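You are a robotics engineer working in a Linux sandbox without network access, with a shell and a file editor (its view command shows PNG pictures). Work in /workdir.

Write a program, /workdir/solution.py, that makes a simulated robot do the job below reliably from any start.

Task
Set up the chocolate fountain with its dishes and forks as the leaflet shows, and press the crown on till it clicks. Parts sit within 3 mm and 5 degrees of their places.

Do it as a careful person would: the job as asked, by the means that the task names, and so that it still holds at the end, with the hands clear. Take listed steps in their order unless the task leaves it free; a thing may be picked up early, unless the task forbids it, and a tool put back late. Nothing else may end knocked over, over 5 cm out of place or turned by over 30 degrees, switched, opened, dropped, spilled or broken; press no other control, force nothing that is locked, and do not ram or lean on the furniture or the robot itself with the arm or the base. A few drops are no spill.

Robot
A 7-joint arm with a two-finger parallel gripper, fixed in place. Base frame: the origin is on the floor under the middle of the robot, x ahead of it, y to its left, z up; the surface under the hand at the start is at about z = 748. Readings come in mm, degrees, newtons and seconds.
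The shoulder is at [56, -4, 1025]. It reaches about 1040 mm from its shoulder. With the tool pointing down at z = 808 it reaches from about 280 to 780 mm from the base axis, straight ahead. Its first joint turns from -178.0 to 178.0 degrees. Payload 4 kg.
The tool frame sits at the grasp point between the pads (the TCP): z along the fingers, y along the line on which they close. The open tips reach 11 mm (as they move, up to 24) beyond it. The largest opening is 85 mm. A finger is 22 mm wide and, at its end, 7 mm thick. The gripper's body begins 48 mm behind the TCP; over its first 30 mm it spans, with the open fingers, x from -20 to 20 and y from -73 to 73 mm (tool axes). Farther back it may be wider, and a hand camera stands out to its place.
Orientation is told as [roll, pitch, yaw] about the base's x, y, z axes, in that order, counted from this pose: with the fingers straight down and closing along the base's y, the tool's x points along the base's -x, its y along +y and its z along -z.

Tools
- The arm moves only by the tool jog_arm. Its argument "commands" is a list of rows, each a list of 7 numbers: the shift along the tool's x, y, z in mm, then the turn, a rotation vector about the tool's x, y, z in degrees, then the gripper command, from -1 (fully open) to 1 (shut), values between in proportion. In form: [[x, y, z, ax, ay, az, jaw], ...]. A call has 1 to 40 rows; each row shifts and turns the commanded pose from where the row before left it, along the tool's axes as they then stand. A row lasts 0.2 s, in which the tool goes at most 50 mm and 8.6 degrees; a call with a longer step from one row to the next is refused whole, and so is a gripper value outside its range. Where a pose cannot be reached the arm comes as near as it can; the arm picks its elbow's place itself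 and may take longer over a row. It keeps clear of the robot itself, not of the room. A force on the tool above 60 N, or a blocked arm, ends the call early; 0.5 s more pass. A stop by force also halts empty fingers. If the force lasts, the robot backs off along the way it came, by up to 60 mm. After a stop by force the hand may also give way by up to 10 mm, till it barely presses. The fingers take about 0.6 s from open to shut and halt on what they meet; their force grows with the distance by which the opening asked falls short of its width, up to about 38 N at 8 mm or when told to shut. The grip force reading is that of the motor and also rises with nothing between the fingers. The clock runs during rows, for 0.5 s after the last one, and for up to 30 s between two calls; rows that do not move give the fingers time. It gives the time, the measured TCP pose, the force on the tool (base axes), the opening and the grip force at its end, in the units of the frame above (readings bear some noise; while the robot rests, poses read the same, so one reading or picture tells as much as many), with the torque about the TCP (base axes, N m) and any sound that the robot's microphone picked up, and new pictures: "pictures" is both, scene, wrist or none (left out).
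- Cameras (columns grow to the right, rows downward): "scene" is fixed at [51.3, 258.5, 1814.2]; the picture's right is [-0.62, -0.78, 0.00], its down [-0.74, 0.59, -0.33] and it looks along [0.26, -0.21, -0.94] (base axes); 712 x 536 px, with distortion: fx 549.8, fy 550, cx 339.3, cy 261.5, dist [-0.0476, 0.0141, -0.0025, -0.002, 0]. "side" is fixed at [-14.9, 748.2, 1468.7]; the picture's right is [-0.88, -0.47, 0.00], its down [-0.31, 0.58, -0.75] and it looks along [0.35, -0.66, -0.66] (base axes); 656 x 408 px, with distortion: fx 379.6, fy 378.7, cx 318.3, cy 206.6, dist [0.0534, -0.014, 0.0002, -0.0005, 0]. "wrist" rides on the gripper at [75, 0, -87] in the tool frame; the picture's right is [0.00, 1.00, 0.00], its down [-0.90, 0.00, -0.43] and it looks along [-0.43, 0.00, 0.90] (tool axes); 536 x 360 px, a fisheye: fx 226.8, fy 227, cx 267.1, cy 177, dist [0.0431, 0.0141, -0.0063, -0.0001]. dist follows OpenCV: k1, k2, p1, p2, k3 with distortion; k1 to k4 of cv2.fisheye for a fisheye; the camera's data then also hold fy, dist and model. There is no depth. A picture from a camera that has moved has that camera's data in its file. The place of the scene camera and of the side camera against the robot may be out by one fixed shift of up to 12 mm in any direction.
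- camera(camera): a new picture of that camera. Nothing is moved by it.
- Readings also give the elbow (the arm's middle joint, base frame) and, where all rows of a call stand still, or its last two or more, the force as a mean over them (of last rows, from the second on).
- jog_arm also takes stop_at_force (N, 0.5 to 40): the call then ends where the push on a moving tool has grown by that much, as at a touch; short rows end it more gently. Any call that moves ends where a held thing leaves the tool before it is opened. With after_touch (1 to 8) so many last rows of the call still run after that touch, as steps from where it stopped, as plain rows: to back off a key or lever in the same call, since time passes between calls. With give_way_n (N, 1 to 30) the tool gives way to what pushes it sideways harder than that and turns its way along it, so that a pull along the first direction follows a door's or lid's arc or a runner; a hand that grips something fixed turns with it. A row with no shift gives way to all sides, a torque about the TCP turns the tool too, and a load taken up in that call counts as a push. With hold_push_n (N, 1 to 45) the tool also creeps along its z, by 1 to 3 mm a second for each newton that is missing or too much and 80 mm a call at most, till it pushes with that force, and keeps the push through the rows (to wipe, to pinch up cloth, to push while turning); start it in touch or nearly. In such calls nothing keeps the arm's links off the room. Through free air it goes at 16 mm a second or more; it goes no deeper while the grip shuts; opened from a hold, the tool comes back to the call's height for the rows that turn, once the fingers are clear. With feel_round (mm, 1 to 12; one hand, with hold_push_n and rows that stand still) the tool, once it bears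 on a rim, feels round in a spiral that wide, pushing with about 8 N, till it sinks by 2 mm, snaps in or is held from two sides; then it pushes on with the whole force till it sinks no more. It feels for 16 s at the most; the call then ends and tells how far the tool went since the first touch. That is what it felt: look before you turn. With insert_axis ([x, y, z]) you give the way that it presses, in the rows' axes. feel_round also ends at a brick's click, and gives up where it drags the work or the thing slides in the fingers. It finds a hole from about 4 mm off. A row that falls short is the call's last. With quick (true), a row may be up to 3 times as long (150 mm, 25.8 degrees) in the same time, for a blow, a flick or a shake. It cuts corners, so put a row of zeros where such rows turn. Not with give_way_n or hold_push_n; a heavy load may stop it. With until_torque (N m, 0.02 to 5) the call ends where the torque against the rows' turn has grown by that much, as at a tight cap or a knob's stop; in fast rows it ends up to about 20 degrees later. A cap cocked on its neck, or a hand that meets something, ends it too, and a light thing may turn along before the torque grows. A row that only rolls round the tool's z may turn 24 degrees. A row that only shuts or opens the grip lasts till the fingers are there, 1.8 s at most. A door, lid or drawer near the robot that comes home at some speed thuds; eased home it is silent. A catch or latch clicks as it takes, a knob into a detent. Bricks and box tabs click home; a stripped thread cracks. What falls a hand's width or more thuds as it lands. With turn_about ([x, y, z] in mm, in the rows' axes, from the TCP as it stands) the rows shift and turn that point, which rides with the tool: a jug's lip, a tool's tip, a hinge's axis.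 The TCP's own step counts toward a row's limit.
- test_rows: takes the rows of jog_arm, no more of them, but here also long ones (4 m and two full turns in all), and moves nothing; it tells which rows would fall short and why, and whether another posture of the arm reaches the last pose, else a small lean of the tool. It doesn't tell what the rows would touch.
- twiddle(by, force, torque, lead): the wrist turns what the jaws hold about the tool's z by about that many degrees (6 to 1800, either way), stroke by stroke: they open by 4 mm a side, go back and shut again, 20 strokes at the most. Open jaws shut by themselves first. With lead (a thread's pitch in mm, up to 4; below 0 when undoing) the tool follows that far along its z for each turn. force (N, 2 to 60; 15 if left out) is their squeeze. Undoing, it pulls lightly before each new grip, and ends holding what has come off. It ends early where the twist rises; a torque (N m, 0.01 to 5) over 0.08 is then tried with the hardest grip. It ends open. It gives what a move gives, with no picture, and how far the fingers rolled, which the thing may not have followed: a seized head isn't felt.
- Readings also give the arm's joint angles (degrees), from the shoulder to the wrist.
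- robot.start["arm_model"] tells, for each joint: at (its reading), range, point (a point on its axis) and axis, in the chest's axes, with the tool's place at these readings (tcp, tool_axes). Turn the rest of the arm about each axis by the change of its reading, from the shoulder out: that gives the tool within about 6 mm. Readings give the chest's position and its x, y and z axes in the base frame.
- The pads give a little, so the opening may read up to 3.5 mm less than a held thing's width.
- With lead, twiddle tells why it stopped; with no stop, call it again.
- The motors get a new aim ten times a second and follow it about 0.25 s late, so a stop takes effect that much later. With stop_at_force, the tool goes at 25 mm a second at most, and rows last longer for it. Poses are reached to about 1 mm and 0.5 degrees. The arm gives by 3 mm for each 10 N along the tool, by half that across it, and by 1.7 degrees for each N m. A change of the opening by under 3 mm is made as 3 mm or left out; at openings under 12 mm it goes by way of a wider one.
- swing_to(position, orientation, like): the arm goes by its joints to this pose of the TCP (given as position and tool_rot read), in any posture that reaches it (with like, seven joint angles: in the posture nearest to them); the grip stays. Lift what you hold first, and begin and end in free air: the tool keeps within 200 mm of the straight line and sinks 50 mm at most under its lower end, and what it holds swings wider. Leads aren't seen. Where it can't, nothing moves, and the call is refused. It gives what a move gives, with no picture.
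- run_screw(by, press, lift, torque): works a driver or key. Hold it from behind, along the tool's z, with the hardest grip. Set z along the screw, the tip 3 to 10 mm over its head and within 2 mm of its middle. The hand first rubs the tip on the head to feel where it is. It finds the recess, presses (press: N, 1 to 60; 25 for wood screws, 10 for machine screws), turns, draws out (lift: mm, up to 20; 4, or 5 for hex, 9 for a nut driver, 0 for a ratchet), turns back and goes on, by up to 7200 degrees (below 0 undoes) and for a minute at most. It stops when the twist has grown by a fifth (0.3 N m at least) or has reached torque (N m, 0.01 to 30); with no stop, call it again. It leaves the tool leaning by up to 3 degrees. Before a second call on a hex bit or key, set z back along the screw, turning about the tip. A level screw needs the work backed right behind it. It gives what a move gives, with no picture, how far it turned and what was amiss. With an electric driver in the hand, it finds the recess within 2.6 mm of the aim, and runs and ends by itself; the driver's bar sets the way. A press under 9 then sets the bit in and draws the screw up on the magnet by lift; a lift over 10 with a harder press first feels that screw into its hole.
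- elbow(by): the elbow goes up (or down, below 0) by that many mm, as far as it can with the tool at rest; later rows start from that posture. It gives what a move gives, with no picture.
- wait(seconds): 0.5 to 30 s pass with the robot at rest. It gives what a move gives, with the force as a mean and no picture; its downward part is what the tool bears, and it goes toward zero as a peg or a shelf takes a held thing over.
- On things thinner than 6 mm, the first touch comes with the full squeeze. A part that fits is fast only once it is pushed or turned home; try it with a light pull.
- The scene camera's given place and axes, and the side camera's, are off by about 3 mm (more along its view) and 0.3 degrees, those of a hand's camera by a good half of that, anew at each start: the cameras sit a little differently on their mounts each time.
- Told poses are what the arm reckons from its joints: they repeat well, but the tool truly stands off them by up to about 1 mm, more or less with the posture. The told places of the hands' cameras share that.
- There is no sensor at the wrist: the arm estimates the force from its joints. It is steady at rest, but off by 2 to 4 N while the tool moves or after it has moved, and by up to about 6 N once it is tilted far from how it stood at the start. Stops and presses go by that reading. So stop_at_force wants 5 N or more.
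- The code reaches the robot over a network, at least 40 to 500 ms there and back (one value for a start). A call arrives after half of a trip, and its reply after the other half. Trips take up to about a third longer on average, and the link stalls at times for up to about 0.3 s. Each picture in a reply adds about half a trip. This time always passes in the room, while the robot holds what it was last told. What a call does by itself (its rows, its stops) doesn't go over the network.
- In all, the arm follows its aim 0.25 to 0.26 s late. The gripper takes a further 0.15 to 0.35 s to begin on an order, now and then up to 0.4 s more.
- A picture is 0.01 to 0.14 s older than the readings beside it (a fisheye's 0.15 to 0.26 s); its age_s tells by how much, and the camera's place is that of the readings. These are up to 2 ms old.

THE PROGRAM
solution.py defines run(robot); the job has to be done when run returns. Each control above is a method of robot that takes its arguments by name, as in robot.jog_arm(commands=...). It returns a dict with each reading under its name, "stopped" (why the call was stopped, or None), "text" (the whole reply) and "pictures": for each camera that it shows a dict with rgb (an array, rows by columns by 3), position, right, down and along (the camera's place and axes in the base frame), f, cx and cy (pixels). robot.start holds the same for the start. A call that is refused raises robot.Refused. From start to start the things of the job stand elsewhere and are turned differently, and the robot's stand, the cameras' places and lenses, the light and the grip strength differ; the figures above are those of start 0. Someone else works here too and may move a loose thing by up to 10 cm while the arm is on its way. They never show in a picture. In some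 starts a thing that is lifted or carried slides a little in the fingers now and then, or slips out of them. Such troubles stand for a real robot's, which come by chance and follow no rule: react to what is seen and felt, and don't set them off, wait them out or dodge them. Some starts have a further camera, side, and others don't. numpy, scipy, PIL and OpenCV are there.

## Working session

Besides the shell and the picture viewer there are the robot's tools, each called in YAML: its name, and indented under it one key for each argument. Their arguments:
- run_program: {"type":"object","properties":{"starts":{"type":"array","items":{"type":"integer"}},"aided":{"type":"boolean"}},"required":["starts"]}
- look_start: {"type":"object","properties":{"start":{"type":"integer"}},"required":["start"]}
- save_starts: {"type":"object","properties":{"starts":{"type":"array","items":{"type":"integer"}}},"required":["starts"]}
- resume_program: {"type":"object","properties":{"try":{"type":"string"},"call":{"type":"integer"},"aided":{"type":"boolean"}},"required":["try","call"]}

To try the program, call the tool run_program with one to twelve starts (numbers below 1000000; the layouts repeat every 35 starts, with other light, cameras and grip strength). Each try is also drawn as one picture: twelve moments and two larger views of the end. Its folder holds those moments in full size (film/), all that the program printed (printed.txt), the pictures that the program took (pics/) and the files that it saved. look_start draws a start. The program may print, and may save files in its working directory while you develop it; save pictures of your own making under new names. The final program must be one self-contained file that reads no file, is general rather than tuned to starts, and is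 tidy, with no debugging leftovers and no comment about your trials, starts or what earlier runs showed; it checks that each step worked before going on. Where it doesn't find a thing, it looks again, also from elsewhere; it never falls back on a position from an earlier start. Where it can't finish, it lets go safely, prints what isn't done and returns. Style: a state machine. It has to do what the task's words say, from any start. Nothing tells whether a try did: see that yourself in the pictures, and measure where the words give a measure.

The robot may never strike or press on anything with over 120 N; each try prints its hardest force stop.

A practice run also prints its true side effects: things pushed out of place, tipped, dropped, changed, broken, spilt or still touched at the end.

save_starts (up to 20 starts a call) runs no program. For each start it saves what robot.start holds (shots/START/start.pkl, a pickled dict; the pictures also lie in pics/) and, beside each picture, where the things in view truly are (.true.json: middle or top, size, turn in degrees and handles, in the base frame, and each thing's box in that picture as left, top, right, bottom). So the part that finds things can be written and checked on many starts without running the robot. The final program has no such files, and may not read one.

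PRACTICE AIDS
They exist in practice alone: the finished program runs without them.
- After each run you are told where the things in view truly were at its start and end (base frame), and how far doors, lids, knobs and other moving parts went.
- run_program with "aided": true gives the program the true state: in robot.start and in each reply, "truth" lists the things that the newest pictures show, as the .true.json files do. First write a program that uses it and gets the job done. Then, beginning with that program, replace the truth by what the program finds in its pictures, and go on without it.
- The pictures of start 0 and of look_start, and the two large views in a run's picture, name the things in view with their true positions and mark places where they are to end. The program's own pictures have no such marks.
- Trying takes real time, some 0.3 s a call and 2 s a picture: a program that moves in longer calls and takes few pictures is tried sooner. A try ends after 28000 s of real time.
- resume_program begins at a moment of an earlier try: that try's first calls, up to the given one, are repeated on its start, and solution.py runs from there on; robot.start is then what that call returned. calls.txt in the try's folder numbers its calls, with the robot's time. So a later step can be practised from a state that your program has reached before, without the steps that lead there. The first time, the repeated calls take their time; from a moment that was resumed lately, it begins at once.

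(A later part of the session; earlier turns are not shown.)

```bash
cd /workdir; ls; cat mk.sh; wc -l src/*.py dev/*.py; cat src/p0_head.py src/p1_arm.py
```

```text
__pycache__
dev
mk.sh
mont.py
montage.py
pics
runs
shots
solution.py
src
start0
t10.py
t2.py
t3.py
t4.py
t5.py
t6.py
t7.py
t8.py
t9.py
truth.py
v
#!/bin/bash
cd /workdir; cat src/p[0-9]_*.py > solution.py; for f in "$@"; do cat dev/$f.py >> solution.py; done; python -m py_compile solution.py && echo built
   119 src/p0_head.py
   148 src/p1_arm.py
   246 src/p2_shapes.py
   403 src/p3_vision.py
   200 src/p4_plan.py
   427 src/p5_job.py
    78 dev/aid1.py
    47 dev/aid2.py
    33 dev/cam0.py
    61 dev/core0.py
    19 dev/crop.py
    28 dev/data1.py
    43 dev/lib.py
    40 dev/meas.py
     5 dev/t1.py
    35 dev/t2.py
    19 dev/t3.py
    25 dev/t4.py
    23 dev/t5.py
    20 dev/t6.py
    16 dev/t7.py
    14 dev/t_ik.py
    78 dev/trace.py
     7 dev/zoom.py
  2134 total
"""Sets up the chocolate fountain with its dishes and forks, and presses the crown on.

All parts are round, so each is described by a profile and has a pose made of the middle of its
foot and its axis. Poses are found by fitting the profiles to the edges in wrist pictures.
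Lengths are in mm, angles in degrees, forces in N, places in the robot's base frame.
"""
import copy
from dataclasses import dataclass, field
from enum import Enum, auto

import cv2
import numpy as np
from scipy.spatial.transform import Rotation

UP = np.array([0.0, 0.0, 1.0])
TABLE_Z = 748.0


# ---------------------------------------------------------------- geometry

def unit(v):
    return v / (np.linalg.norm(v, axis=-1, keepdims=True) + 1e-12)


def rotation(vector):
    """Rotation matrix of a rotation vector in degrees."""
    return cv2.Rodrigues(np.radians(np.asarray(vector, float)))[0]


def rotation_vector(matrix):
    return Rotation.from_matrix(matrix).as_rotvec(degrees=True)


def heading(angle):
    return np.array([np.cos(np.radians(angle)), np.sin(np.radians(angle)), 0.0])


def flat_distance(a, b):
    return np.linalg.norm((a - b)[:2])


def azimuth(v):
    return np.degrees(np.arctan2(v[1], v[0]))


def wrapped(angle):
    return (angle + 180.0) % 360.0 - 180.0


def angle_between(a, b):
    return np.degrees(np.arccos(np.clip(np.dot(a, b), -1.0, 1.0)))


def across(axis):
    """Two unit vectors at right angles to the axis and to each other."""
    first = unit(np.cross(axis, [0.0, 1.0, 0.0] if abs(axis[1]) < 0.8 else UP))
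    return first, np.cross(axis, first)


@dataclass
class Pose:
    origin: np.ndarray
    turn: np.ndarray = field(default_factory=lambda: np.eye(3))

    @classmethod
    def along(cls, origin, axis):
        return cls(origin, np.column_stack([*across(axis), axis]))

    @property
    def axis(self):
        return self.turn[:, 2]

    @property
    def tilt(self):
        return angle_between(self.axis, UP)

    def world(self, points):
        return self.origin + np.asarray(points, float) @ self.turn.T

    def local(self, points):
        return (points - self.origin) @ self.turn

    def carrying(self, inner):
        return Pose(self.world(inner.origin), self.turn @ inner.turn)

    def relative(self, outer):
        return Pose(self.local(outer.origin), self.turn.T @ outer.turn)

    def shifted(self, shift):
        return Pose(self.origin + shift, self.turn)

    def at_height(self, z):
        return self.shifted((z - self.origin[2]) * UP)

    def moved(self, twist, pivot):
        """Shifted by twist[:3] and turned about the pivot by twist[3:]."""
        turn = rotation(twist[3:])
        return Pose(pivot + twist[:3] + turn @ (self.origin - pivot), turn @ self.turn)


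FLIP = np.diag([1.0, -1.0, -1.0])
TOOL_AT_ZERO = np.diag([-1.0, 1.0, -1.0])
CAMERA_IN_TOOL = np.array([75.0, 0.0, -87.0])


def hand_axes(facing, lean, roll=0.0):
    """Tool axes with the camera on the side `facing` and the fingertips leaning that way."""
    return rotation([0, 0, facing]) @ rotation([roll, 0, 0]) @ rotation([0, -lean, 0]) @ FLIP


def hand_angles(axes):
    facing, roll, lean = Rotation.from_matrix(axes @ FLIP).as_euler("ZXY", degrees=True)
    return np.array([facing, -lean, roll])


def fingertip_reach(opening):
    """How far the fingertips stand beyond the TCP; they swing forward as they shut."""
    return np.sqrt(57.15 ** 2 - (opening / 2 - 5) ** 2) - 32.1


# ---------------------------------------------------------------- the arm

class Kinematics:
    """Tells which poses the arm reaches with its elbow up, from the robot's own arm model."""

    FREE = [0, 1, 3, 4, 5, 6]

    def __init__(self, start):
        model = start["arm_model"]
        origin, chest = np.array(start["chest position"]), np.array(start["chest axes"]).T
        self.rest = np.array(model["at"])
        self.limits = np.array(model["range"]) + [3.0, -3.0]
        self.points = np.array(model["point"]) @ chest.T + origin
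        self.axes = unit(np.array(model["axis"]) @ chest.T)
        self.tcp = chest @ model["tcp"] + origin
        self.tool = chest @ np.array(model["tool_axes"]).T
        self.column = self.points[0] * [1, 1, 0]

    def bearing(self, point):
        return azimuth(point - self.column)

    def radius(self, point):
        return flat_distance(point, self.column)

    def twist(self, pose):
        """How far the camera's side of the hand is turned from pointing away from the column."""
        return wrapped(hand_angles(pose.turn)[0] - self.bearing(pose.origin))

    def forward(self, joints):
        turn, shift, points, axes = np.eye(3), np.zeros(3), [], []
        for point, axis, angle in zip(self.points, self.axes, joints - self.rest):
            points.append(turn @ point + shift)
            axes.append(turn @ axis)
            step = rotation(axis * angle)
            shift, turn = shift + turn @ (point - step @ point), turn @ step
        return turn @ self.tcp + shift, turn @ self.tool, np.array(points), np.array(axes)

    def solve(self, pose):
        """Joint angles for the tool's pose, or None where it is out of reach."""
        joints = np.array([self.bearing(pose.origin), 35, 0, 80, 0, 60, np.clip(self.twist(pose), -160, 160)], float)
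        for _ in range(30):
            tcp, tool, points, spins = self.forward(joints)
            error = np.r_[(pose.origin - tcp) / 300, cv2.Rodrigues(pose.turn @ tool.T)[0].ravel()]
            if np.linalg.norm(error) < 2e-3:
                return joints
            jacobian = np.vstack([np.cross(spins, tcp - points).T / 300, spins.T])[:, self.FREE]
            step = np.degrees(np.linalg.solve(jacobian.T @ jacobian + 0.002 * np.eye(6), jacobian.T @ error))
            joints[self.FREE] += step * min(1.0, 25 / np.abs(step).max())
            joints = np.clip(joints, *self.limits.T)
        return None

    def reaches(self, *poses):
        return all(self.solve(pose) is not None for pose in poses)

    def arc(self, start, end):
        """Poses from start to end that go round the arm's column and never wind the wrist up."""
        first, last = (np.array([self.bearing(pose.origin), self.radius(pose.origin), pose.origin[2],
                                 self.twist(pose), *hand_angles(pose.turn)[1:]]) for pose in (start, end))
        count = int(max(np.linalg.norm(end.origin - start.origin) / 30, np.abs(last - first)[3:].max() / 7)) + 1
        return [Pose(self.column + radius * heading(bearing) + z * UP, hand_axes(bearing + twist, lean, roll))
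                for bearing, radius, z, twist, lean, roll in np.linspace(first, last, count + 1)[1:]]


class Arm:
    """Moves the tool through poses of the base frame and keeps the newest readings."""

    def __init__(self, robot):
        self.robot = robot
        self.model = Kinematics(robot.start)
        self.jaw = -1.0
        self.read(robot.start)
        self.aim = self.pose

    def read(self, reply):
        self.reply = reply
        turn = Rotation.from_euler("xyz", reply["tool_rot"], degrees=True).as_matrix() @ TOOL_AT_ZERO
        self.pose = Pose(np.array(reply["position"], float), turn)
        self.opening = reply["opening"]

    def jog(self, rows, **options):
        self.read(self.robot.jog_arm(commands=[[*row, self.jaw] for row in rows], pictures="none", **options))

    def stay(self, rows, **options):
        self.jog([[0] * 6] * rows, **options)

    def is_at(self, pose):
        return (np.linalg.norm(self.pose.origin - pose.origin) < 5
                and np.linalg.norm(rotation_vector(self.pose.turn.T @ pose.turn)) < 3)

    def follow(self, poses, step=40.0, **options):
        """Goes through the poses at `step` mm a row; tells whether it got to the last one."""
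        rows, stations = [], []
        for pose in poses:
            shift, turn = pose.origin - self.aim.origin, rotation_vector(self.aim.turn.T @ pose.turn)
            count = int(max(np.linalg.norm(shift) / step, np.linalg.norm(turn) / 8)) + 1
            for i in range(count):
                local = (self.aim.turn @ rotation(turn * i / count)).T @ shift / count
                rows.append([*local.tolist(), *(turn / count).tolist()])
                stations.append(Pose(self.aim.origin + shift * (i + 1) / count,
                                     self.aim.turn @ rotation(turn * (i + 1) / count)))
            self.aim = pose
        if not options:
            rows.append([0] * 6)
            stations.append(self.aim)
        for first in range(0, len(rows), 40):
            self.jog(rows[first:first + 40], **options)
            if self.reply["stopped"] or not self.is_at(stations[first:first + 40][-1]):
                self.aim = self.pose
                return False
        return True

    def move(self, pose, **options):
        return self.follow([pose], **options)

    def feel_to(self, pose, force=8):
        """Goes slowly to the pose, or as far as a first touch."""
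        return self.move(pose, step=5, stop_at_force=force)

    def settle(self, pose):
        """Corrects the aim until the measured pose is the wanted one."""
        for _ in range(4):
            error = rotation_vector(self.aim.turn.T @ self.pose.turn)
            self.aim = Pose((self.aim.origin + self.pose.origin) / 2, self.aim.turn @ rotation(error / 2))
            if not self.move(pose, step=15):
                return False
            if flat_distance(self.pose.origin, pose.origin) < 0.5:
                break
        return True

    def grip(self, opening):
        self.jaw = float(np.clip(1 - 2 * opening / 85, -1, 1))
        self.stay(4)

    def swing(self, pose):
        """Goes to the pose by the joints, which also puts the elbow back in its usual place."""
        joints = self.model.solve(pose)
        if joints is None:
            return False
        angles = Rotation.from_matrix(pose.turn @ TOOL_AT_ZERO).as_euler("xyz", degrees=True)
        try:
            self.read(self.robot.swing_to(position=pose.origin.tolist(), orientation=angles.tolist(),
                                          like=joints.tolist()))
        except self.robot.Refused:
            return False
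        self.aim = self.pose
        return not self.reply["stopped"] and self.is_at(pose)
```

```bash
cd /workdir; cat src/p2_shapes.py src/p3_vision.py
```

```text
# ---------------------------------------------------------------- what the things look like

def circle(radius, z, count):
    angles = (np.arange(count) + 0.5) * 2 * np.pi / count
    cos, sin = np.cos(angles), np.sin(angles)
    return np.column_stack([radius * cos, radius * sin, np.full(count, z)]), np.column_stack([-sin, cos, 0 * cos])


class RoundShape:
    """A solid of revolution.

    profile: (radius, height, edge, side) round its section; `edge` tells how plainly that corner
    shows as a ring, `side` how plainly the wall from there to the next corner shows in outline.
    """

    MARGIN = 50

    def __init__(self, profile):
        self.profile = np.array(profile, float)
        radii, heights = self.profile[:, 0], self.profile[:, 1]
        self.radius, self.height = radii.max(), heights.max()
        self.middle = np.array([0, 0, (heights.min() + self.height) / 2])
        rise = np.diff(heights)
        rise[np.abs(rise) < 0.01] = 0.01
        self.slope = np.diff(radii) / rise
        self.offset = radii[:-1] - self.slope * heights[:-1]
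        self.low = np.minimum(heights[:-1], heights[:-1] + rise)
        self.high = np.maximum(heights[:-1], heights[:-1] + rise)
        self.hull = np.vstack([circle(radius, z, 16)[0] for radius, z in self.profile[:, :2]])
        section = np.ones((2 * int(self.height + 2 * self.MARGIN), 2 * int(self.radius + self.MARGIN)), np.uint8)
        cv2.fillPoly(section, [np.rint(2 * (self.profile[:, :2] + [0, self.MARGIN])).astype(np.int32)], 0)
        self.distances = cv2.distanceTransform(section, cv2.DIST_L2, 5) / 2
        self.thinning = 2 if self.radius > 15 else 1
        self.rings = []
        for radius, z, edge, _ in self.profile[self.profile[:, 2] > 0]:
            count = int(np.clip(1.6 * radius, 16, 56))
            self.rings.append((*circle(radius, z, count), np.full(count, edge * 2 * np.pi * radius / count)))

    def distance(self, points):
        """How near the points come to the solid, up to about MARGIN."""
        cells = np.column_stack([points[:, 2] + self.MARGIN, np.hypot(points[:, 0], points[:, 1])])
        rows, columns = np.clip(np.rint(2 * cells).astype(int), 0, np.array(self.distances.shape) - 1).T
        return self.distances[rows, columns].min()

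    def skin(self, index):
        """Points and outward normals on the surface between a corner and the next."""
        (r1, z1), (r2, z2) = self.profile[index:index + 2, :2]
        shares = (0.5,) if np.hypot(r2 - r1, z2 - z1) < 8 else (0.3, 0.65)
        points = np.vstack([circle(r1 + share * (r2 - r1), z1 + share * (z2 - z1), 12)[0] for share in shares])
        return points, unit((z2 - z1) * unit(points * [1, 1, 0]) - (r2 - r1) * UP)

    def resting(self, place, support, tilt, direction):
        """The pose with its middle over the place and its lowest point on the support."""
        pose = Pose.along(np.zeros(3), rotation(tilt * heading(direction + 90)) @ UP)
        x, y, _ = place - pose.world(self.middle)
        return Pose(np.array([x, y, support - pose.world(self.hull)[:, 2].min()]), pose.turn)

    def hides(self, points, eye):
        """Which of the points the solid covers, seen from the eye."""
        ray = unit(eye - points)
        z, dz = points[:, 2:], ray[:, 2:]
        radius, growth = self.offset + self.slope * z, self.slope * dz
        a = (ray[:, :2] ** 2).sum(1)[:, None] - growth ** 2 + 1e-12
        b = (points * ray)[:, :2].sum(1)[:, None] - radius * growth
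        c = (points[:, :2] ** 2).sum(1)[:, None] - radius ** 2
        root = b * b - a * c
        hidden = np.zeros(len(points), bool)
        for sign in (-1, 1):
            distance = (sign * np.sqrt(np.maximum(root, 0)) - b) / a
            level = z + distance * dz
            hidden |= ((root > 0) & (distance > 1.5) & (level >= self.low) & (level <= self.high)).any(1)
        return hidden

    def contours(self, eye):
        """Points, directions and weights of the edges that show from the eye."""
        pieces = list(self.rings)
        for (r1, z1, _, side), (r2, z2, _, _) in zip(self.profile[:-1], self.profile[1:]):
            if not side:
                continue
            cosine = (r1 + (r2 - r1) / (z2 - z1) * (eye[2] - z1)) / (np.hypot(*eye[:2]) + 1e-9)
            if abs(cosine) >= 1:
                continue
            length = np.hypot(r2 - r1, z2 - z1)
            count = int(length / 4) + 1
            for sign in (-1, 1):
                outward = heading(azimuth(eye) + sign * np.degrees(np.arccos(cosine)))
                first, line = (r1 + 0.02) * outward + z1 * UP, (r2 - r1) * outward + (z2 - z1) * UP
                points = first + np.outer((np.arange(count) + 0.5) / count, line)
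                pieces.append((points, np.tile(unit(line), (count, 1)), np.full(count, side * length / count)))
        points, directions, weights = (np.concatenate(column) for column in zip(*pieces))
        shown = ~self.hides(points, eye)
        return points[shown], directions[shown], weights[shown]


def tier_shape(rim, bore, collar, top):
    neck = top - 14
    return RoundShape([(rim, 0.8, 1, 0.5), (0.72 * rim, 0.55 * neck, 0, 0.5), (collar, neck, 0, 0.5),
                       (collar, top, 0.7, 0), (bore, top, 1.5, 0), (bore, neck - 2.5, 0.4, 0), (rim - 2, 0, 0, 0)])


BASIN = RoundShape([(5, 3.5, 1.5, 0), (5, 0, 0, 0), (49, 0, 0, 0.7), (69.4, 30, 1, 0), (46.8, 3.5, 0.4, 0),
                    (26, 3.5, 0, 0), (26, 21, 0.7, 0), (20.9, 20, 1, 0), (20.9, 3.5, 0, 0), (5, 3.5, 0, 0)])
AUGER = RoundShape([(0, 0, 0, 0), (7.8, 0, 1, 1), (7.8, 118, 0, 0), (4, 118, 0, 1), (4, 130, 1, 0), (0, 130, 0, 0)])
TOWER = RoundShape([(8.5, 0, 0.5, 0), (20.5, 0, 1, 1), (20.5, 47, 0.7, 0), (17.8, 47, 0, 1), (17.8, 77, 0.6, 0),
                    (15.3, 77, 0, 1), (15.3, 107, 0.7, 0), (12.8, 107, 0, 1), (12.8, 137, 1, 0),
                    (8.5, 137, 1.5, 0), (8.5, 0, 0, 0)])
LARGE_TIER = tier_shape(60, 18.1, 22.2, 33)
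MIDDLE_TIER = tier_shape(49, 15.6, 19.6, 29.6)
SMALL_TIER = tier_shape(38, 13.1, 17.0, 26.5)
CROWN = RoundShape([(13, 0, 0, 0), (17, 0, 0.7, 1), (17, 13, 0, 1), (21, 24, 1, 0), (15, 13, 0.6, 0),
                    (8.5, 13, 1.5, 0), (8.5, 9, 0, 0), (13, 9, 0, 0), (13, 0, 0, 0)])
DISH = RoundShape([(0, 0, 0, 0), (21.7, 0, 0.7, 1), (24.2, 37, 1, 0), (21.1, 37, 1, 0), (21, 34, 0, 0), (0, 39, 0, 0)])
FORK = RoundShape([(1.5, 0, 0, 0), (1.5, 54, 0, 0), (6.4, 54, 1, 1), (6.4, 101, 1, 0), (0, 102, 0, 0)])
FORK_STAND = RoundShape([(0, -3, 0, 0), (8.5, -3, 0, 0), (8.5, 54, 0, 0), (0, 54, 0, 0)])


class TrayShape:
    """The fountain's base with its tray; the origin is on the table under the fountain's axis."""

    TOP = 16.0
    CORNERS = np.array([(82, 130, TOP), (-162, 130, TOP), (-162, -130, TOP), (82, -130, TOP)])
    HOLDERS = {"green": (22, 108), "blue": (-52, 108), "orange": (22, -108), "purple": (-52, -108)}
    RECESSES = {"strawberry": (-126, 96), "marshmallow": (-126, 32), "banana": (-126, -32), "fudge": (-126, -96)}
    DRUM = RoundShape([(0, TOP, 0, 0), (64, TOP, 0, 0), (57, 60.5, 0.4, 0), (51.2, 60.5, 0.5, 0), (51.2, 56, 0, 0),
                       (4, 56, 0, 0), (4, 76, 0, 0), (0, 76, 0, 0)])
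    HOLDER = RoundShape([(9.5, TOP, 0, 0), (9.5, 70, 2, 0), (3.7, 70, 2, 0), (3.7, TOP, 0, 0)])
    RECESS = RoundShape([(22.5, TOP, 0.7, 0), (22.5, 8, 0, 0)])
    middle = np.array([-40, 0, 40.0])
    thinning = 5

    def __init__(self):
        self.members = [(self.DRUM, np.zeros(3))]
        self.members += [(self.HOLDER, np.array([x, y, 0.0])) for x, y in self.HOLDERS.values()]
        self.members += [(self.RECESS, np.array([x, y, 0.0])) for x, y in self.RECESSES.values()]

    def contours(self, eye):
        pieces = []
        for shape, place in self.members:
            points, directions, weights = shape.contours(eye - place)
            pieces.append((points + place, directions, weights))
        for first, last in zip(self.CORNERS, np.roll(self.CORNERS, 1, 0)):
            points = np.linspace(first, last, 26)[1:-1]
            pieces.append((points, np.tile(unit(last - first), (24, 1)), np.full(24, 4.0)))
        points, directions, weights = (np.concatenate(column) for column in zip(*pieces))
        shown = ~self.DRUM.hides(points, eye)
        return points[shown], directions[shown], weights[shown]


TRAY = TrayShape()


def hand_blocks(opening):
    """The fingers, their links and the palm as blocks: eight corners each, in the tool frame."""
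    half, tip = opening / 2, fingertip_reach(opening)
    sections = [(11, [(half, tip), (half + 7.5, tip), (half + 7.5, tip - 38), (half, tip - 38)]),
                (13.5, [(half + 7, tip - 20), (half + 26, tip - 48), (half + 24, tip - 58), (half + 2, tip - 44)]),
                (19.5, [(half + 3, tip - 42), (half + 14, tip - 42), (20, -84), (6, -78)]),
                (10, [(half + 18, tip - 46), (half + 31, tip - 48), (half / 3 + 60, -88), (half / 3 + 46, -88)]),
                (30, [(0, -59), (38, -63), (42, -110), (0, -110)])]
    return np.array([[(x, side * y, z) for x in (-depth, depth) for y, z in section]
                     for depth, section in sections for side in (-1, 1)])


def hand_points(opening):
    """Points all over the hand, the wrist and the camera, in the tool frame."""
    camera = np.array([(x, y, z) for y in (-23, 23) for x, z in ((55, -66), (100, -72), (100, -120), (55, -120))])
    points = [circle(46, z, 24)[0] for z in range(-110, -260, -14)]
    for block in [*hand_blocks(opening), camera]:
        near, far = block[:4], block[4:]
        rim = [np.linspace(a, b, int(np.linalg.norm(a - b) / 9) + 2) for a, b in zip(near, np.roll(near, 1, 0))]
        points += [np.vstack(rim) + share * (far[0] - near[0]) for share in (0, 0.25, 0.5, 0.75, 1)]
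    return np.vstack(points)


# ---------------------------------------------------------------- the parts

@dataclass(frozen=True)
class Tint:
    """A range of colours: hue in degrees, saturation and brightness from 0 to 1."""
    hue: float
    hue_spread: float
    saturation: tuple
    brightness: tuple = (0.1, 1.0)

    def likeness(self, hsv):
        def within(value, low, high, margin):
            return np.clip(1 + np.minimum(value - low, high - value) / margin, 0, 1)

        return (within(wrapped(hsv[..., 0] - self.hue), -self.hue_spread, self.hue_spread, 0.5 * self.hue_spread)
                * within(hsv[..., 1], *self.saturation, 0.08) * within(hsv[..., 2], *self.brightness, 0.1))


@dataclass(eq=False)
class Part:
    name: str
    shape: RoundShape
    tints: dict                # colour of the surface that begins at each of these profile corners
    seat: tuple                # where its foot ends, in the tray's frame
    entry: float               # height of its foot when it starts onto its seat
    grip_band: tuple           # the pads stay above the first height and bear round the second
    grip_width: float
    leans: tuple               # the hand's lean against its axis: best, least, most
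    resting_tilt: float = 0.0  # how it leans when it lies over a mat's edge
    stands_free: bool = True
    centred_on: str = None

    def __post_init__(self):
        self.patches = [(tint, *self.shape.skin(index)) for index, tint in self.tints.items()]

    @property
    def in_fountain(self):
        return self.seat[:2] == (0, 0)

    def hold(self, lean):
        """Its pose in the tool frame when it is gripped with the hand at this lean."""
        x = -np.clip(lean / 6, -6, 6)
        height = self.grip_band[0] + (11 - abs(x)) * abs(np.sin(np.radians(lean)))
        turn = hand_axes(0, lean).T
        return Pose(np.array([x, 0, fingertip_reach(self.grip_width)]) - height * turn[:, 2], turn)


STEEL = Tint(0, 180, (0, 0.4), (0, 1))
DISH_TINTS = {"fudge": (Tint(24, 9, (0.3, 1)), Tint(33, 7, (0.45, 0.88), (0.25, 1))),
              "banana": (Tint(52, 14, (0.3, 1)), Tint(58, 22, (0.08, 0.4), (0.5, 1))),
              "marshmallow": (Tint(-25, 35, (0.1, 0.45), (0.3, 1)), Tint(0, 180, (0, 0.14), (0.5, 1))),
              "strawberry": (Tint(0, 11, (0.4, 1)), Tint(1, 9, (0.65, 1)))}
FORK_TINTS = {"green": Tint(130, 28, (0.28, 1)), "blue": Tint(218, 13, (0.4, 1)),
              "orange": Tint(25, 11, (0.5, 1), (0.5, 1)), "purple": Tint(266, 22, (0.28, 1))}

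PARTS = [
    Part("basin", BASIN, {3: STEEL}, (0, 0, 56), 78, (6, 15), 52, (30, 15, 40)),
    Part("auger", AUGER, {1: Tint(0, 180, (0, 0.25), (0.4, 1))}, (0, 0, 60), 80, (96, 110), 15, (10, -10, 65),
         stands_free=False),
    Part("tower", TOWER, {3: STEEL, 7: STEEL}, (0, 0, 60), 192, (110, 124), 25.3, (15, -10, 35), centred_on="basin"),
    Part("large tier", LARGE_TIER, {0: STEEL}, (0, 0, 90), 198, (20.5, 28), 44.5, (35, 35, 45), 9, centred_on="tower"),
    Part("middle tier", MIDDLE_TIER, {0: STEEL}, (0, 0, 123), 198, (17.5, 25), 39, (25, 15, 45), 9, centred_on="tower"),
    Part("small tier", SMALL_TIER, {0: STEEL}, (0, 0, 156), 198, (14.5, 22), 33.8, (25, 5, 45), 9, centred_on="tower"),
    Part("crown", CROWN, {3: STEEL}, (0, 0, 189), 198, (5, 23), 39, (10, -30, 40), 23, centred_on="tower"),
    *(Part(f"{food} dish", DISH, {1: wall, 2: wall, 4: filling}, (*TRAY.RECESSES[food], 8), 17, (16, 35), 48,
           (5, -35, 35), 22) for food, (wall, filling) in DISH_TINTS.items()),
    *(Part(f"{colour} fork", FORK, {2: tint}, (*TRAY.HOLDERS[colour], 16), 71, (70, 86), 12.8, (5, -10, 65),
           stands_free=False) for colour, tint in FORK_TINTS.items()),
]
PART_NAMED = {part.name: part for part in PARTS}


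# ---------------------------------------------------------------- seeing

class View:
    """A wrist picture with its camera, its edges and a mask of where the room shows in it."""

    DIRECTIONS = 12

    def __init__(self, picture, tool, opening, mount):
        self.tool, self.opening = tool, opening
        left, _, right = np.linalg.svd(np.array([picture["right"], picture["down"], picture["along"]]).T)
        self.told = Pose(np.array(picture["position"], float), left @ right)
        self.focal = np.array([picture["f"], picture.get("fy", picture["f"])])
        self.centre = np.array([picture["cx"], picture["cy"]])
        self.distortion = np.array(picture["dist"], float)
        self.rgb = cv2.GaussianBlur(picture["rgb"].astype(np.float32), (0, 0), 0.7)
        self.size = np.array(self.rgb.shape[1::-1])
        red, green, blue = np.moveaxis(self.rgb / 255, 2, 0)
        channels = np.dstack([(red + green + blue) / 3, red - green, blue - (red + green) / 2])
        gain = 0.5 / np.sqrt(cv2.GaussianBlur(channels[..., 0], (0, 0), 5)[..., None] + 0.03)
        self.slope_x = gain * cv2.Scharr(channels, -1, 1, 0, scale=1 / 32)
        self.slope_y = gain * cv2.Scharr(channels, -1, 0, 1, scale=1 / 32)
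        self.hsv = cv2.cvtColor(self.rgb / 255, cv2.COLOR_RGB2HSV)
        self.edge_maps, self.tint_maps = None, {}
        self.remount(mount)

    def remount(self, mount):
        """Corrects the camera's told place by the mount's shift and turn, and masks the hand."""
< truncated lines 275-345 >
...k > 0, tint.likeness(self.hsv), 0.6)
        return self.tint_maps[tint]

    def nearby_edges(self):
        """For each direction of the normal, a map of how plain an edge lies within two pixels."""
        if self.edge_maps is None:
            xx, yy = (self.slope_x ** 2).sum(2), (self.slope_y ** 2).sum(2)
            xy = (self.slope_x * self.slope_y).sum(2)
            angle, contrast = np.arctan2(2 * xy, xx - yy) / 2, np.sqrt(np.hypot(xx - yy, 2 * xy))
            rows, columns = np.indices(angle.shape, np.float32)
            ahead, behind = (cv2.remap(contrast, columns + sign * np.cos(angle), rows + sign * np.sin(angle),
                                       cv2.INTER_LINEAR) for sign in (1, -1))
            edges = self.plainness(contrast) * (contrast >= np.maximum(ahead, behind)) * self.mask
            maps = []
            for direction in np.arange(self.DIRECTIONS) * np.pi / self.DIRECTIONS:
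                aligned = edges * np.clip(6 * np.abs(np.cos(angle - direction)) - 5, 0, 1).astype(np.float32)
                near = np.maximum(cv2.dilate(aligned, np.ones((3, 3))), 0.6 * cv2.dilate(aligned, np.ones((5, 5))))
                maps.append(np.where(self.mask > 0, near, UNSEEN))
            self.edge_maps = np.array(maps, np.float32)
        return self.edge_maps


UNSEEN = 0.25
RANDOM = np.random.default_rng(0)


def edge_rates(view, points, pixels, normals, pivot, freedom):
    """How many pixels each edge moves along its normal for each row of `freedom`."""
    shifts = freedom[:, None, :3] + np.cross(np.radians(freedom[:, None, 3:]), points - pivot)
    return ((view.project(points + 0.01 * shifts) - pixels) * normals).sum(2).T * 100


def blurred(edges, width):
    """Spreads each edge over about `width` pixels to either side."""
    spread = edges.copy()
    for shift in range(1, int(9 * width)):
        weight = np.exp(-0.5 * (shift / 4 / width) ** 2)
        spread[:, shift:] = np.maximum(spread[:, shift:], weight * edges[:, :-shift])
        spread[:, :-shift] = np.maximum(spread[:, :-shift], weight * edges[:, shift:])
    return spread


def agreement(shape, pose, views):
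    """The share of the shape's edges that the views confirm, from 0 to 1."""
    scores = []
    for view in views:
        _, pixels, normals, weights = view.outline(shape, pose)
        offsets, edges = view.edges_across(pixels, normals, 2.5)
        found = (edges * np.exp(-0.5 * (offsets / 0.8) ** 2)).max(1)
        shown = view.shows(pixels)
        weights = np.where(shown, weights, 0.15 * weights)
        scores.append((weights @ np.where(shown, found, UNSEEN), weights.sum()))
    return float(np.divide(*np.sum(scores, 0)))


def fit(shape, pose, views, freedom, pivot=None):
    """The pose near the given one at which the shape's edges lie best on those of the views.

    Each row of `freedom` is a shift and a turn by which the pose is likely to be off.
    """
    local_pivot = shape.middle if pivot is None else pivot
    total = np.zeros(len(freedom))
    for spread, width in ((1.0, 1.3), (0.5, 0.9), (0.2, 0.6)):
        pivot = pose.world(local_pivot)
        tables = []
        for view in views:
            points, pixels, normals, weights = view.outline(shape, pose)
            offsets, edges = view.edges_across(pixels, normals, 12)
            edges = np.where(view.shows(pixels)[:, None], blurred(edges, width), 0)
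            tables.append((edge_rates(view, points, pixels, normals, pivot, freedom), edges * weights[:, None],
                           weights * view.shows(pixels)))
        rates, edges, weights = (np.concatenate(column) for column in zip(*tables))
        best, cloud = np.zeros(len(freedom)), spread * np.eye(len(freedom))
        for count in (900, 300, 300, 200):
            trials = best + RANDOM.normal(size=(count, len(freedom))) @ cloud
            trials[0] = best
            cells = np.clip(np.rint((trials @ rates.T - offsets[0]) * 4).astype(int), 0, len(offsets) - 1)
            scores = edges[np.arange(len(edges)), cells].sum(1) / (weights.sum() + 1e-9)
            scores -= 0.006 * ((total + trials) ** 2).sum(1)
            elite = trials[np.argsort(-scores)[:16]]
            best, cloud = elite[0], 0.8 * np.linalg.cholesky(np.cov(elite.T) + 1e-6 * np.eye(len(freedom))).T
        total += best
        pose = pose.moved(best @ freedom, pivot)
    for _ in range(2):
        pivot = pose.world(local_pivot)
        matches = [(view, *matched_edges(view, shape, pose)) for view in views]
        rates = np.vstack([edge_rates(view, *match[:3], pivot, freedom) for view, *match in matches])
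        step = weighted_step(rates, *(np.concatenate([match[i] for match in matches]) for i in (4, 5)), total)
        total += step
        pose = pose.moved(step @ freedom, pivot)
    return pose


def matched_edges(view, shape, pose):
    """The shape's edge points, their pixels and normals, how far off the picture's edges lie, and weights."""
    points, pixels, normals, _ = view.outline(shape, pose)
    offsets, edges = view.edges_across(pixels, normals, 2.5)
    edges = edges / (1 + (offsets / 0.7) ** 2)
    return points, pixels, normals, offsets[edges.argmax(1)], edges.max(1) * view.shows(pixels)


def weighted_step(rates, misses, weights, so_far):
    """A least-squares step that is drawn toward undoing `so_far`, all in units of the likely error."""
    weighted = rates.T * weights
    return np.linalg.solve(weighted @ rates + np.eye(len(so_far)), weighted @ misses - so_far)


def loose(pose, shift, tilt):
    """Freedom to shift in every direction and to tilt the axis."""
    return np.vstack([shift * np.eye(3, 6), tilt * np.hstack([np.zeros((2, 3)), pose.turn[:, :2].T])])


def level(shift, rise, turn=0.0):
    """Freedom of a thing that stands upright."""
    return np.diag([shift, shift, rise, 0, 0, turn])[[0, 1, 2, 5] if turn else [0, 1, 2]]


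TILE, TILE_STEP = 45.0, 3.0
TILE_SHIFTS = np.stack(np.meshgrid(*[np.arange(-21, 21.1, TILE_STEP)] * 2), -1).reshape(-1, 2)


def edge_scores(shape, pose, view):
    """How well the shape's edges are confirmed for each shift within a tile."""
    points, _, normals, weights = (column[::shape.thinning] for column in view.outline(shape, pose))
    bins = np.rint(np.arctan2(normals[:, 1], normals[:, 0]) / np.pi * view.DIRECTIONS).astype(int)
    return view.nearby_edges()[(bins % view.DIRECTIONS, *view.cells(slid(view, points)))] @ weights / weights.sum()


def colouring(part, pose, view, locate):
    """From 0.2 to 1: how much the picture has the part's colours where they should be."""
    found, total = 0.01, 0.01
    for tint, points, normals in part.patches:
        facing = (unit(pose.local(view.camera.origin) - points) * normals).sum(1)
        shown = facing > 0.05
        found = found + view.tinted(tint)[view.cells(locate(view, pose.world(points[shown])))] @ facing[shown]
        total += facing[shown].sum()
    return np.clip(1.4 * found / total, 0.2, 1)


def likeness(part, pose, views):
    """How sure it is that the part is in this pose, from its edges and its colours."""
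    return agreement(part.shape, pose, views) * np.mean([colouring(part, pose, view, View.project) for view in views])


def best_shift(pose, scores):
    return scores.max(), pose.shifted([*TILE_SHIFTS[scores.argmax()], 0])


def slid(view, points):
    """Pixels of the points for each shift within a tile."""
    pixels = view.project(points)
    rates = (view.project(points + np.eye(3)[:2, None]) - pixels).reshape(2, -1)
    return pixels + (TILE_SHIFTS @ rates).reshape(len(TILE_SHIFTS), len(points), 2)


def tiles(centre, reach):
    steps = np.arange(-np.ceil(reach / TILE - 0.5), reach / TILE + 0.5) * TILE
    return [centre + [x, y, 0] for x in steps for y in steps if np.hypot(x, y) < reach + 0.6 * TILE]


def distinct(shape, guesses, count):
    """The best few of the scored poses that differ from each other."""
    chosen = []
    for _, pose in sorted(guesses, key=lambda guess: -guess[0]):
        twins = [other for other in chosen if np.linalg.norm(pose.world(shape.middle) - other.world(shape.middle)) < 14]
        if len(twins) < 5 and all(np.abs(pose.turn - other.turn).max() > 0.12 or abs(pose.origin[2] - other.origin[2]) > 5
                                  for other in twins):
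            chosen.append(pose)
            if len(chosen) == count:
                break
    return chosen


def clearest(views, point, count):
    """The views that show the point best."""
    def drawback(view):
        pixel = view.project(point)
        hidden = 1 - view.shows(pixel + 18 * circle(1, 0, 8)[0][:, :2]).mean()
        return np.linalg.norm(point - view.camera.origin) + 0.8 * np.linalg.norm(pixel - view.centre) + 600 * hidden

    return sorted(views, key=drawback)[:count]


def standing(part):
    """(support, tilt, direction) of a part that stands on the table or a mat, or leans over a mat's edge."""
    stances = [(TABLE_Z, 0, 0), (TABLE_Z + 13, 0, 0)]
    if part.resting_tilt:
        stances += [(TABLE_Z, part.resting_tilt, direction) for direction in range(0, 360, 45)]
    return stances


def fallen(part):
    """(support, tilt, direction) of a part that has fallen over."""
    slender = part.shape.height > 2 * part.shape.radius
    stances = [] if slender else [(TABLE_Z + 7, 180, 0)]
    if part.shape.height > part.shape.radius:
        stances += [(TABLE_Z + 7, 88, direction) for direction in range(0, 360, 8 if slender else 20)]
    return stances


def measure(part, guess, views):
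    """Fits the part near the guess, upright if it is nearly so; gives how sure that is, and the pose."""
    shape = part.shape
    pose = fit(shape, guess, views, loose(guess, 3, 6 if shape.height < 50 else 2.5))
    score = likeness(part, pose, views)
    if pose.tilt < 8:
        upright = fit(shape, Pose(pose.world(shape.middle) - shape.middle), views, level(1, 1.5))
        upright_score = likeness(part, upright, views)
        if upright_score > score - 0.04:
            return upright_score, upright
    return score, pose


def scan_parts(parts, views, places, stances):
    """Scored guesses for parts of one shape, over a tile round each place."""
    shape, guesses = parts[0].shape, {part: [] for part in parts}
    for place in places:
        near = clearest(views, place + shape.middle, 2)
        for stance in stances:
            pose = shape.resting(place, *stance)
            edges = [edge_scores(shape, pose, view) for view in near]
            for part in parts:
                scores = np.mean([edge * colouring(part, pose, view, slid) for edge, view in zip(edges, near)], 0)
                guesses[part].append(best_shift(pose, scores * (1.06 if pose.tilt < 1 else 1)))
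    return guesses


def pick_out(part, guesses, views, possible):
    """The score and pose of the best of the guesses that are possible."""
    ranked = sorted(guesses, key=lambda guess: -guess[0])[:150]
    fits = [measure(part, guess, clearest(views, guess.world(part.shape.middle), 3))
            for guess in distinct(part.shape, [guess for guess in ranked if possible(part, guess[1])], 8)]
    return max([(0, None)] + [result for result in fits if possible(part, result[1])], key=lambda result: result[0])


def measure_held(part, hold, view):
    """The part's pose in the tool frame, allowing that it has slid or swung between the pads."""
    def attempt(guess, along, sideways, swing):
        turn = view.tool.turn
        pose = view.tool.carrying(guess)
        freedom = np.array([[*(along * pose.axis), 0, 0, 0], [*(sideways * np.cross(pose.axis, turn[:, 1])), 0, 0, 0],
                            [*(0.4 * turn[:, 1]), 0, 0, 0], [0, 0, 0, *(swing * turn[:, 1])],
                            [0, 0, 0, *(0.2 * swing * np.cross(pose.axis, turn[:, 1]))]])
        pose = fit(part.shape, pose, [view], freedom, pivot)
        return agreement(part.shape, pose, [view]), view.tool.relative(pose)

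    pivot = part.grip_band[1] * UP
    steady = attempt(hold, 0.7, 0.5, 0.4 if part.shape.height > 50 else 1)
    guesses = [hold.moved(np.r_[-slide * hold.axis, 0, swing, 0], hold.world(pivot))
               for slide in (0, 5, 10, 16) for swing in (0, -7, 7, -18, 18)]
    loosened = [attempt(guess, 2.5, 1.5, 3.5) for guess in guesses]

    def merit(result):
        score, pose = result
        return score - 0.002 * (np.linalg.norm(pose.world(pivot) - hold.world(pivot)) + angle_between(pose.axis, hold.axis))

    best = max(loosened, key=merit)
    return best if merit(best) > steady[0] + 0.05 else steady


def drum_spots(view):
    """Where on the table the larger patches of the fountain base's dark red lie."""
    hue, saturation, value = np.moveaxis(view.hsv, 2, 0)
    red = (np.abs(wrapped(hue - 345)) < 20) & (saturation > 0.45) & (value > 0.08) & (view.mask > 0)
    _, _, stats, middles = cv2.connectedComponentsWithStats(red.astype(np.uint8))
    largest = [i for i in 1 + np.argsort(-stats[1:, cv2.CC_STAT_AREA])[:2] if stats[i, cv2.CC_STAT_AREA] > 150]
    return [view.point_at_height(middles[i], TABLE_Z + 50) - 50 * UP for i in largest]


def search_tray(views, places, yaws):
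    poses = [Pose(place, rotation([0, 0, yaw])) for place in places for yaw in yaws]
    guesses = [best_shift(pose, sum(edge_scores(TRAY, pose, view) for view in views)) for pose in poses]
    fits = [fit(TRAY, guess, views, level(3, 2, 1.5)) for guess in distinct(TRAY, guesses, 3)]
    return max([(agreement(TRAY, pose, views), pose) for pose in fits] + [(0, None)], key=lambda result: result[0])


def calibrate(views, trays):
    """The tray's pose and the camera mount's error, from views that each have the tray fitted."""
    tray_freedom, mount_freedom = level(5, 0.5, 2), np.array([2, 2, 4, 0.2, 0.2, 0.2])
    start, state = Pose(np.array([*trays[0].origin[:2], TABLE_Z]), trays[0].turn), np.zeros(10)

    def unpack(state):
        return start.moved(state[:4] @ tray_freedom, start.origin), state[4:] * mount_freedom

    def misses(state):
        tray, mount = unpack(state)
        return np.concatenate([
            ((targets - view.project(tray.world(points), view.told.carrying(Pose(mount[:3], rotation(mount[3:])))))
             * normals).sum(1) for view, points, targets, normals, _ in matches])

    for _ in range(3):
        matches = []
        for view, tray in zip(views, trays):
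            points, pixels, normals, offsets, weights = matched_edges(view, TRAY, tray)
            matches.append((view, tray.local(points), pixels + offsets[:, None] * normals, normals, weights))
        for _ in range(2):
            miss = misses(state)
            rates = np.column_stack([(miss - misses(state + nudge)) * 100 for nudge in np.eye(10) / 100])
            state = state + weighted_step(rates, miss, 0.3 * np.concatenate([match[4] for match in matches]), state)
        tray, mount = unpack(state)
        trays = [tray] * len(views)
        for view in views:
            view.remount(mount)
    return tray, mount
```

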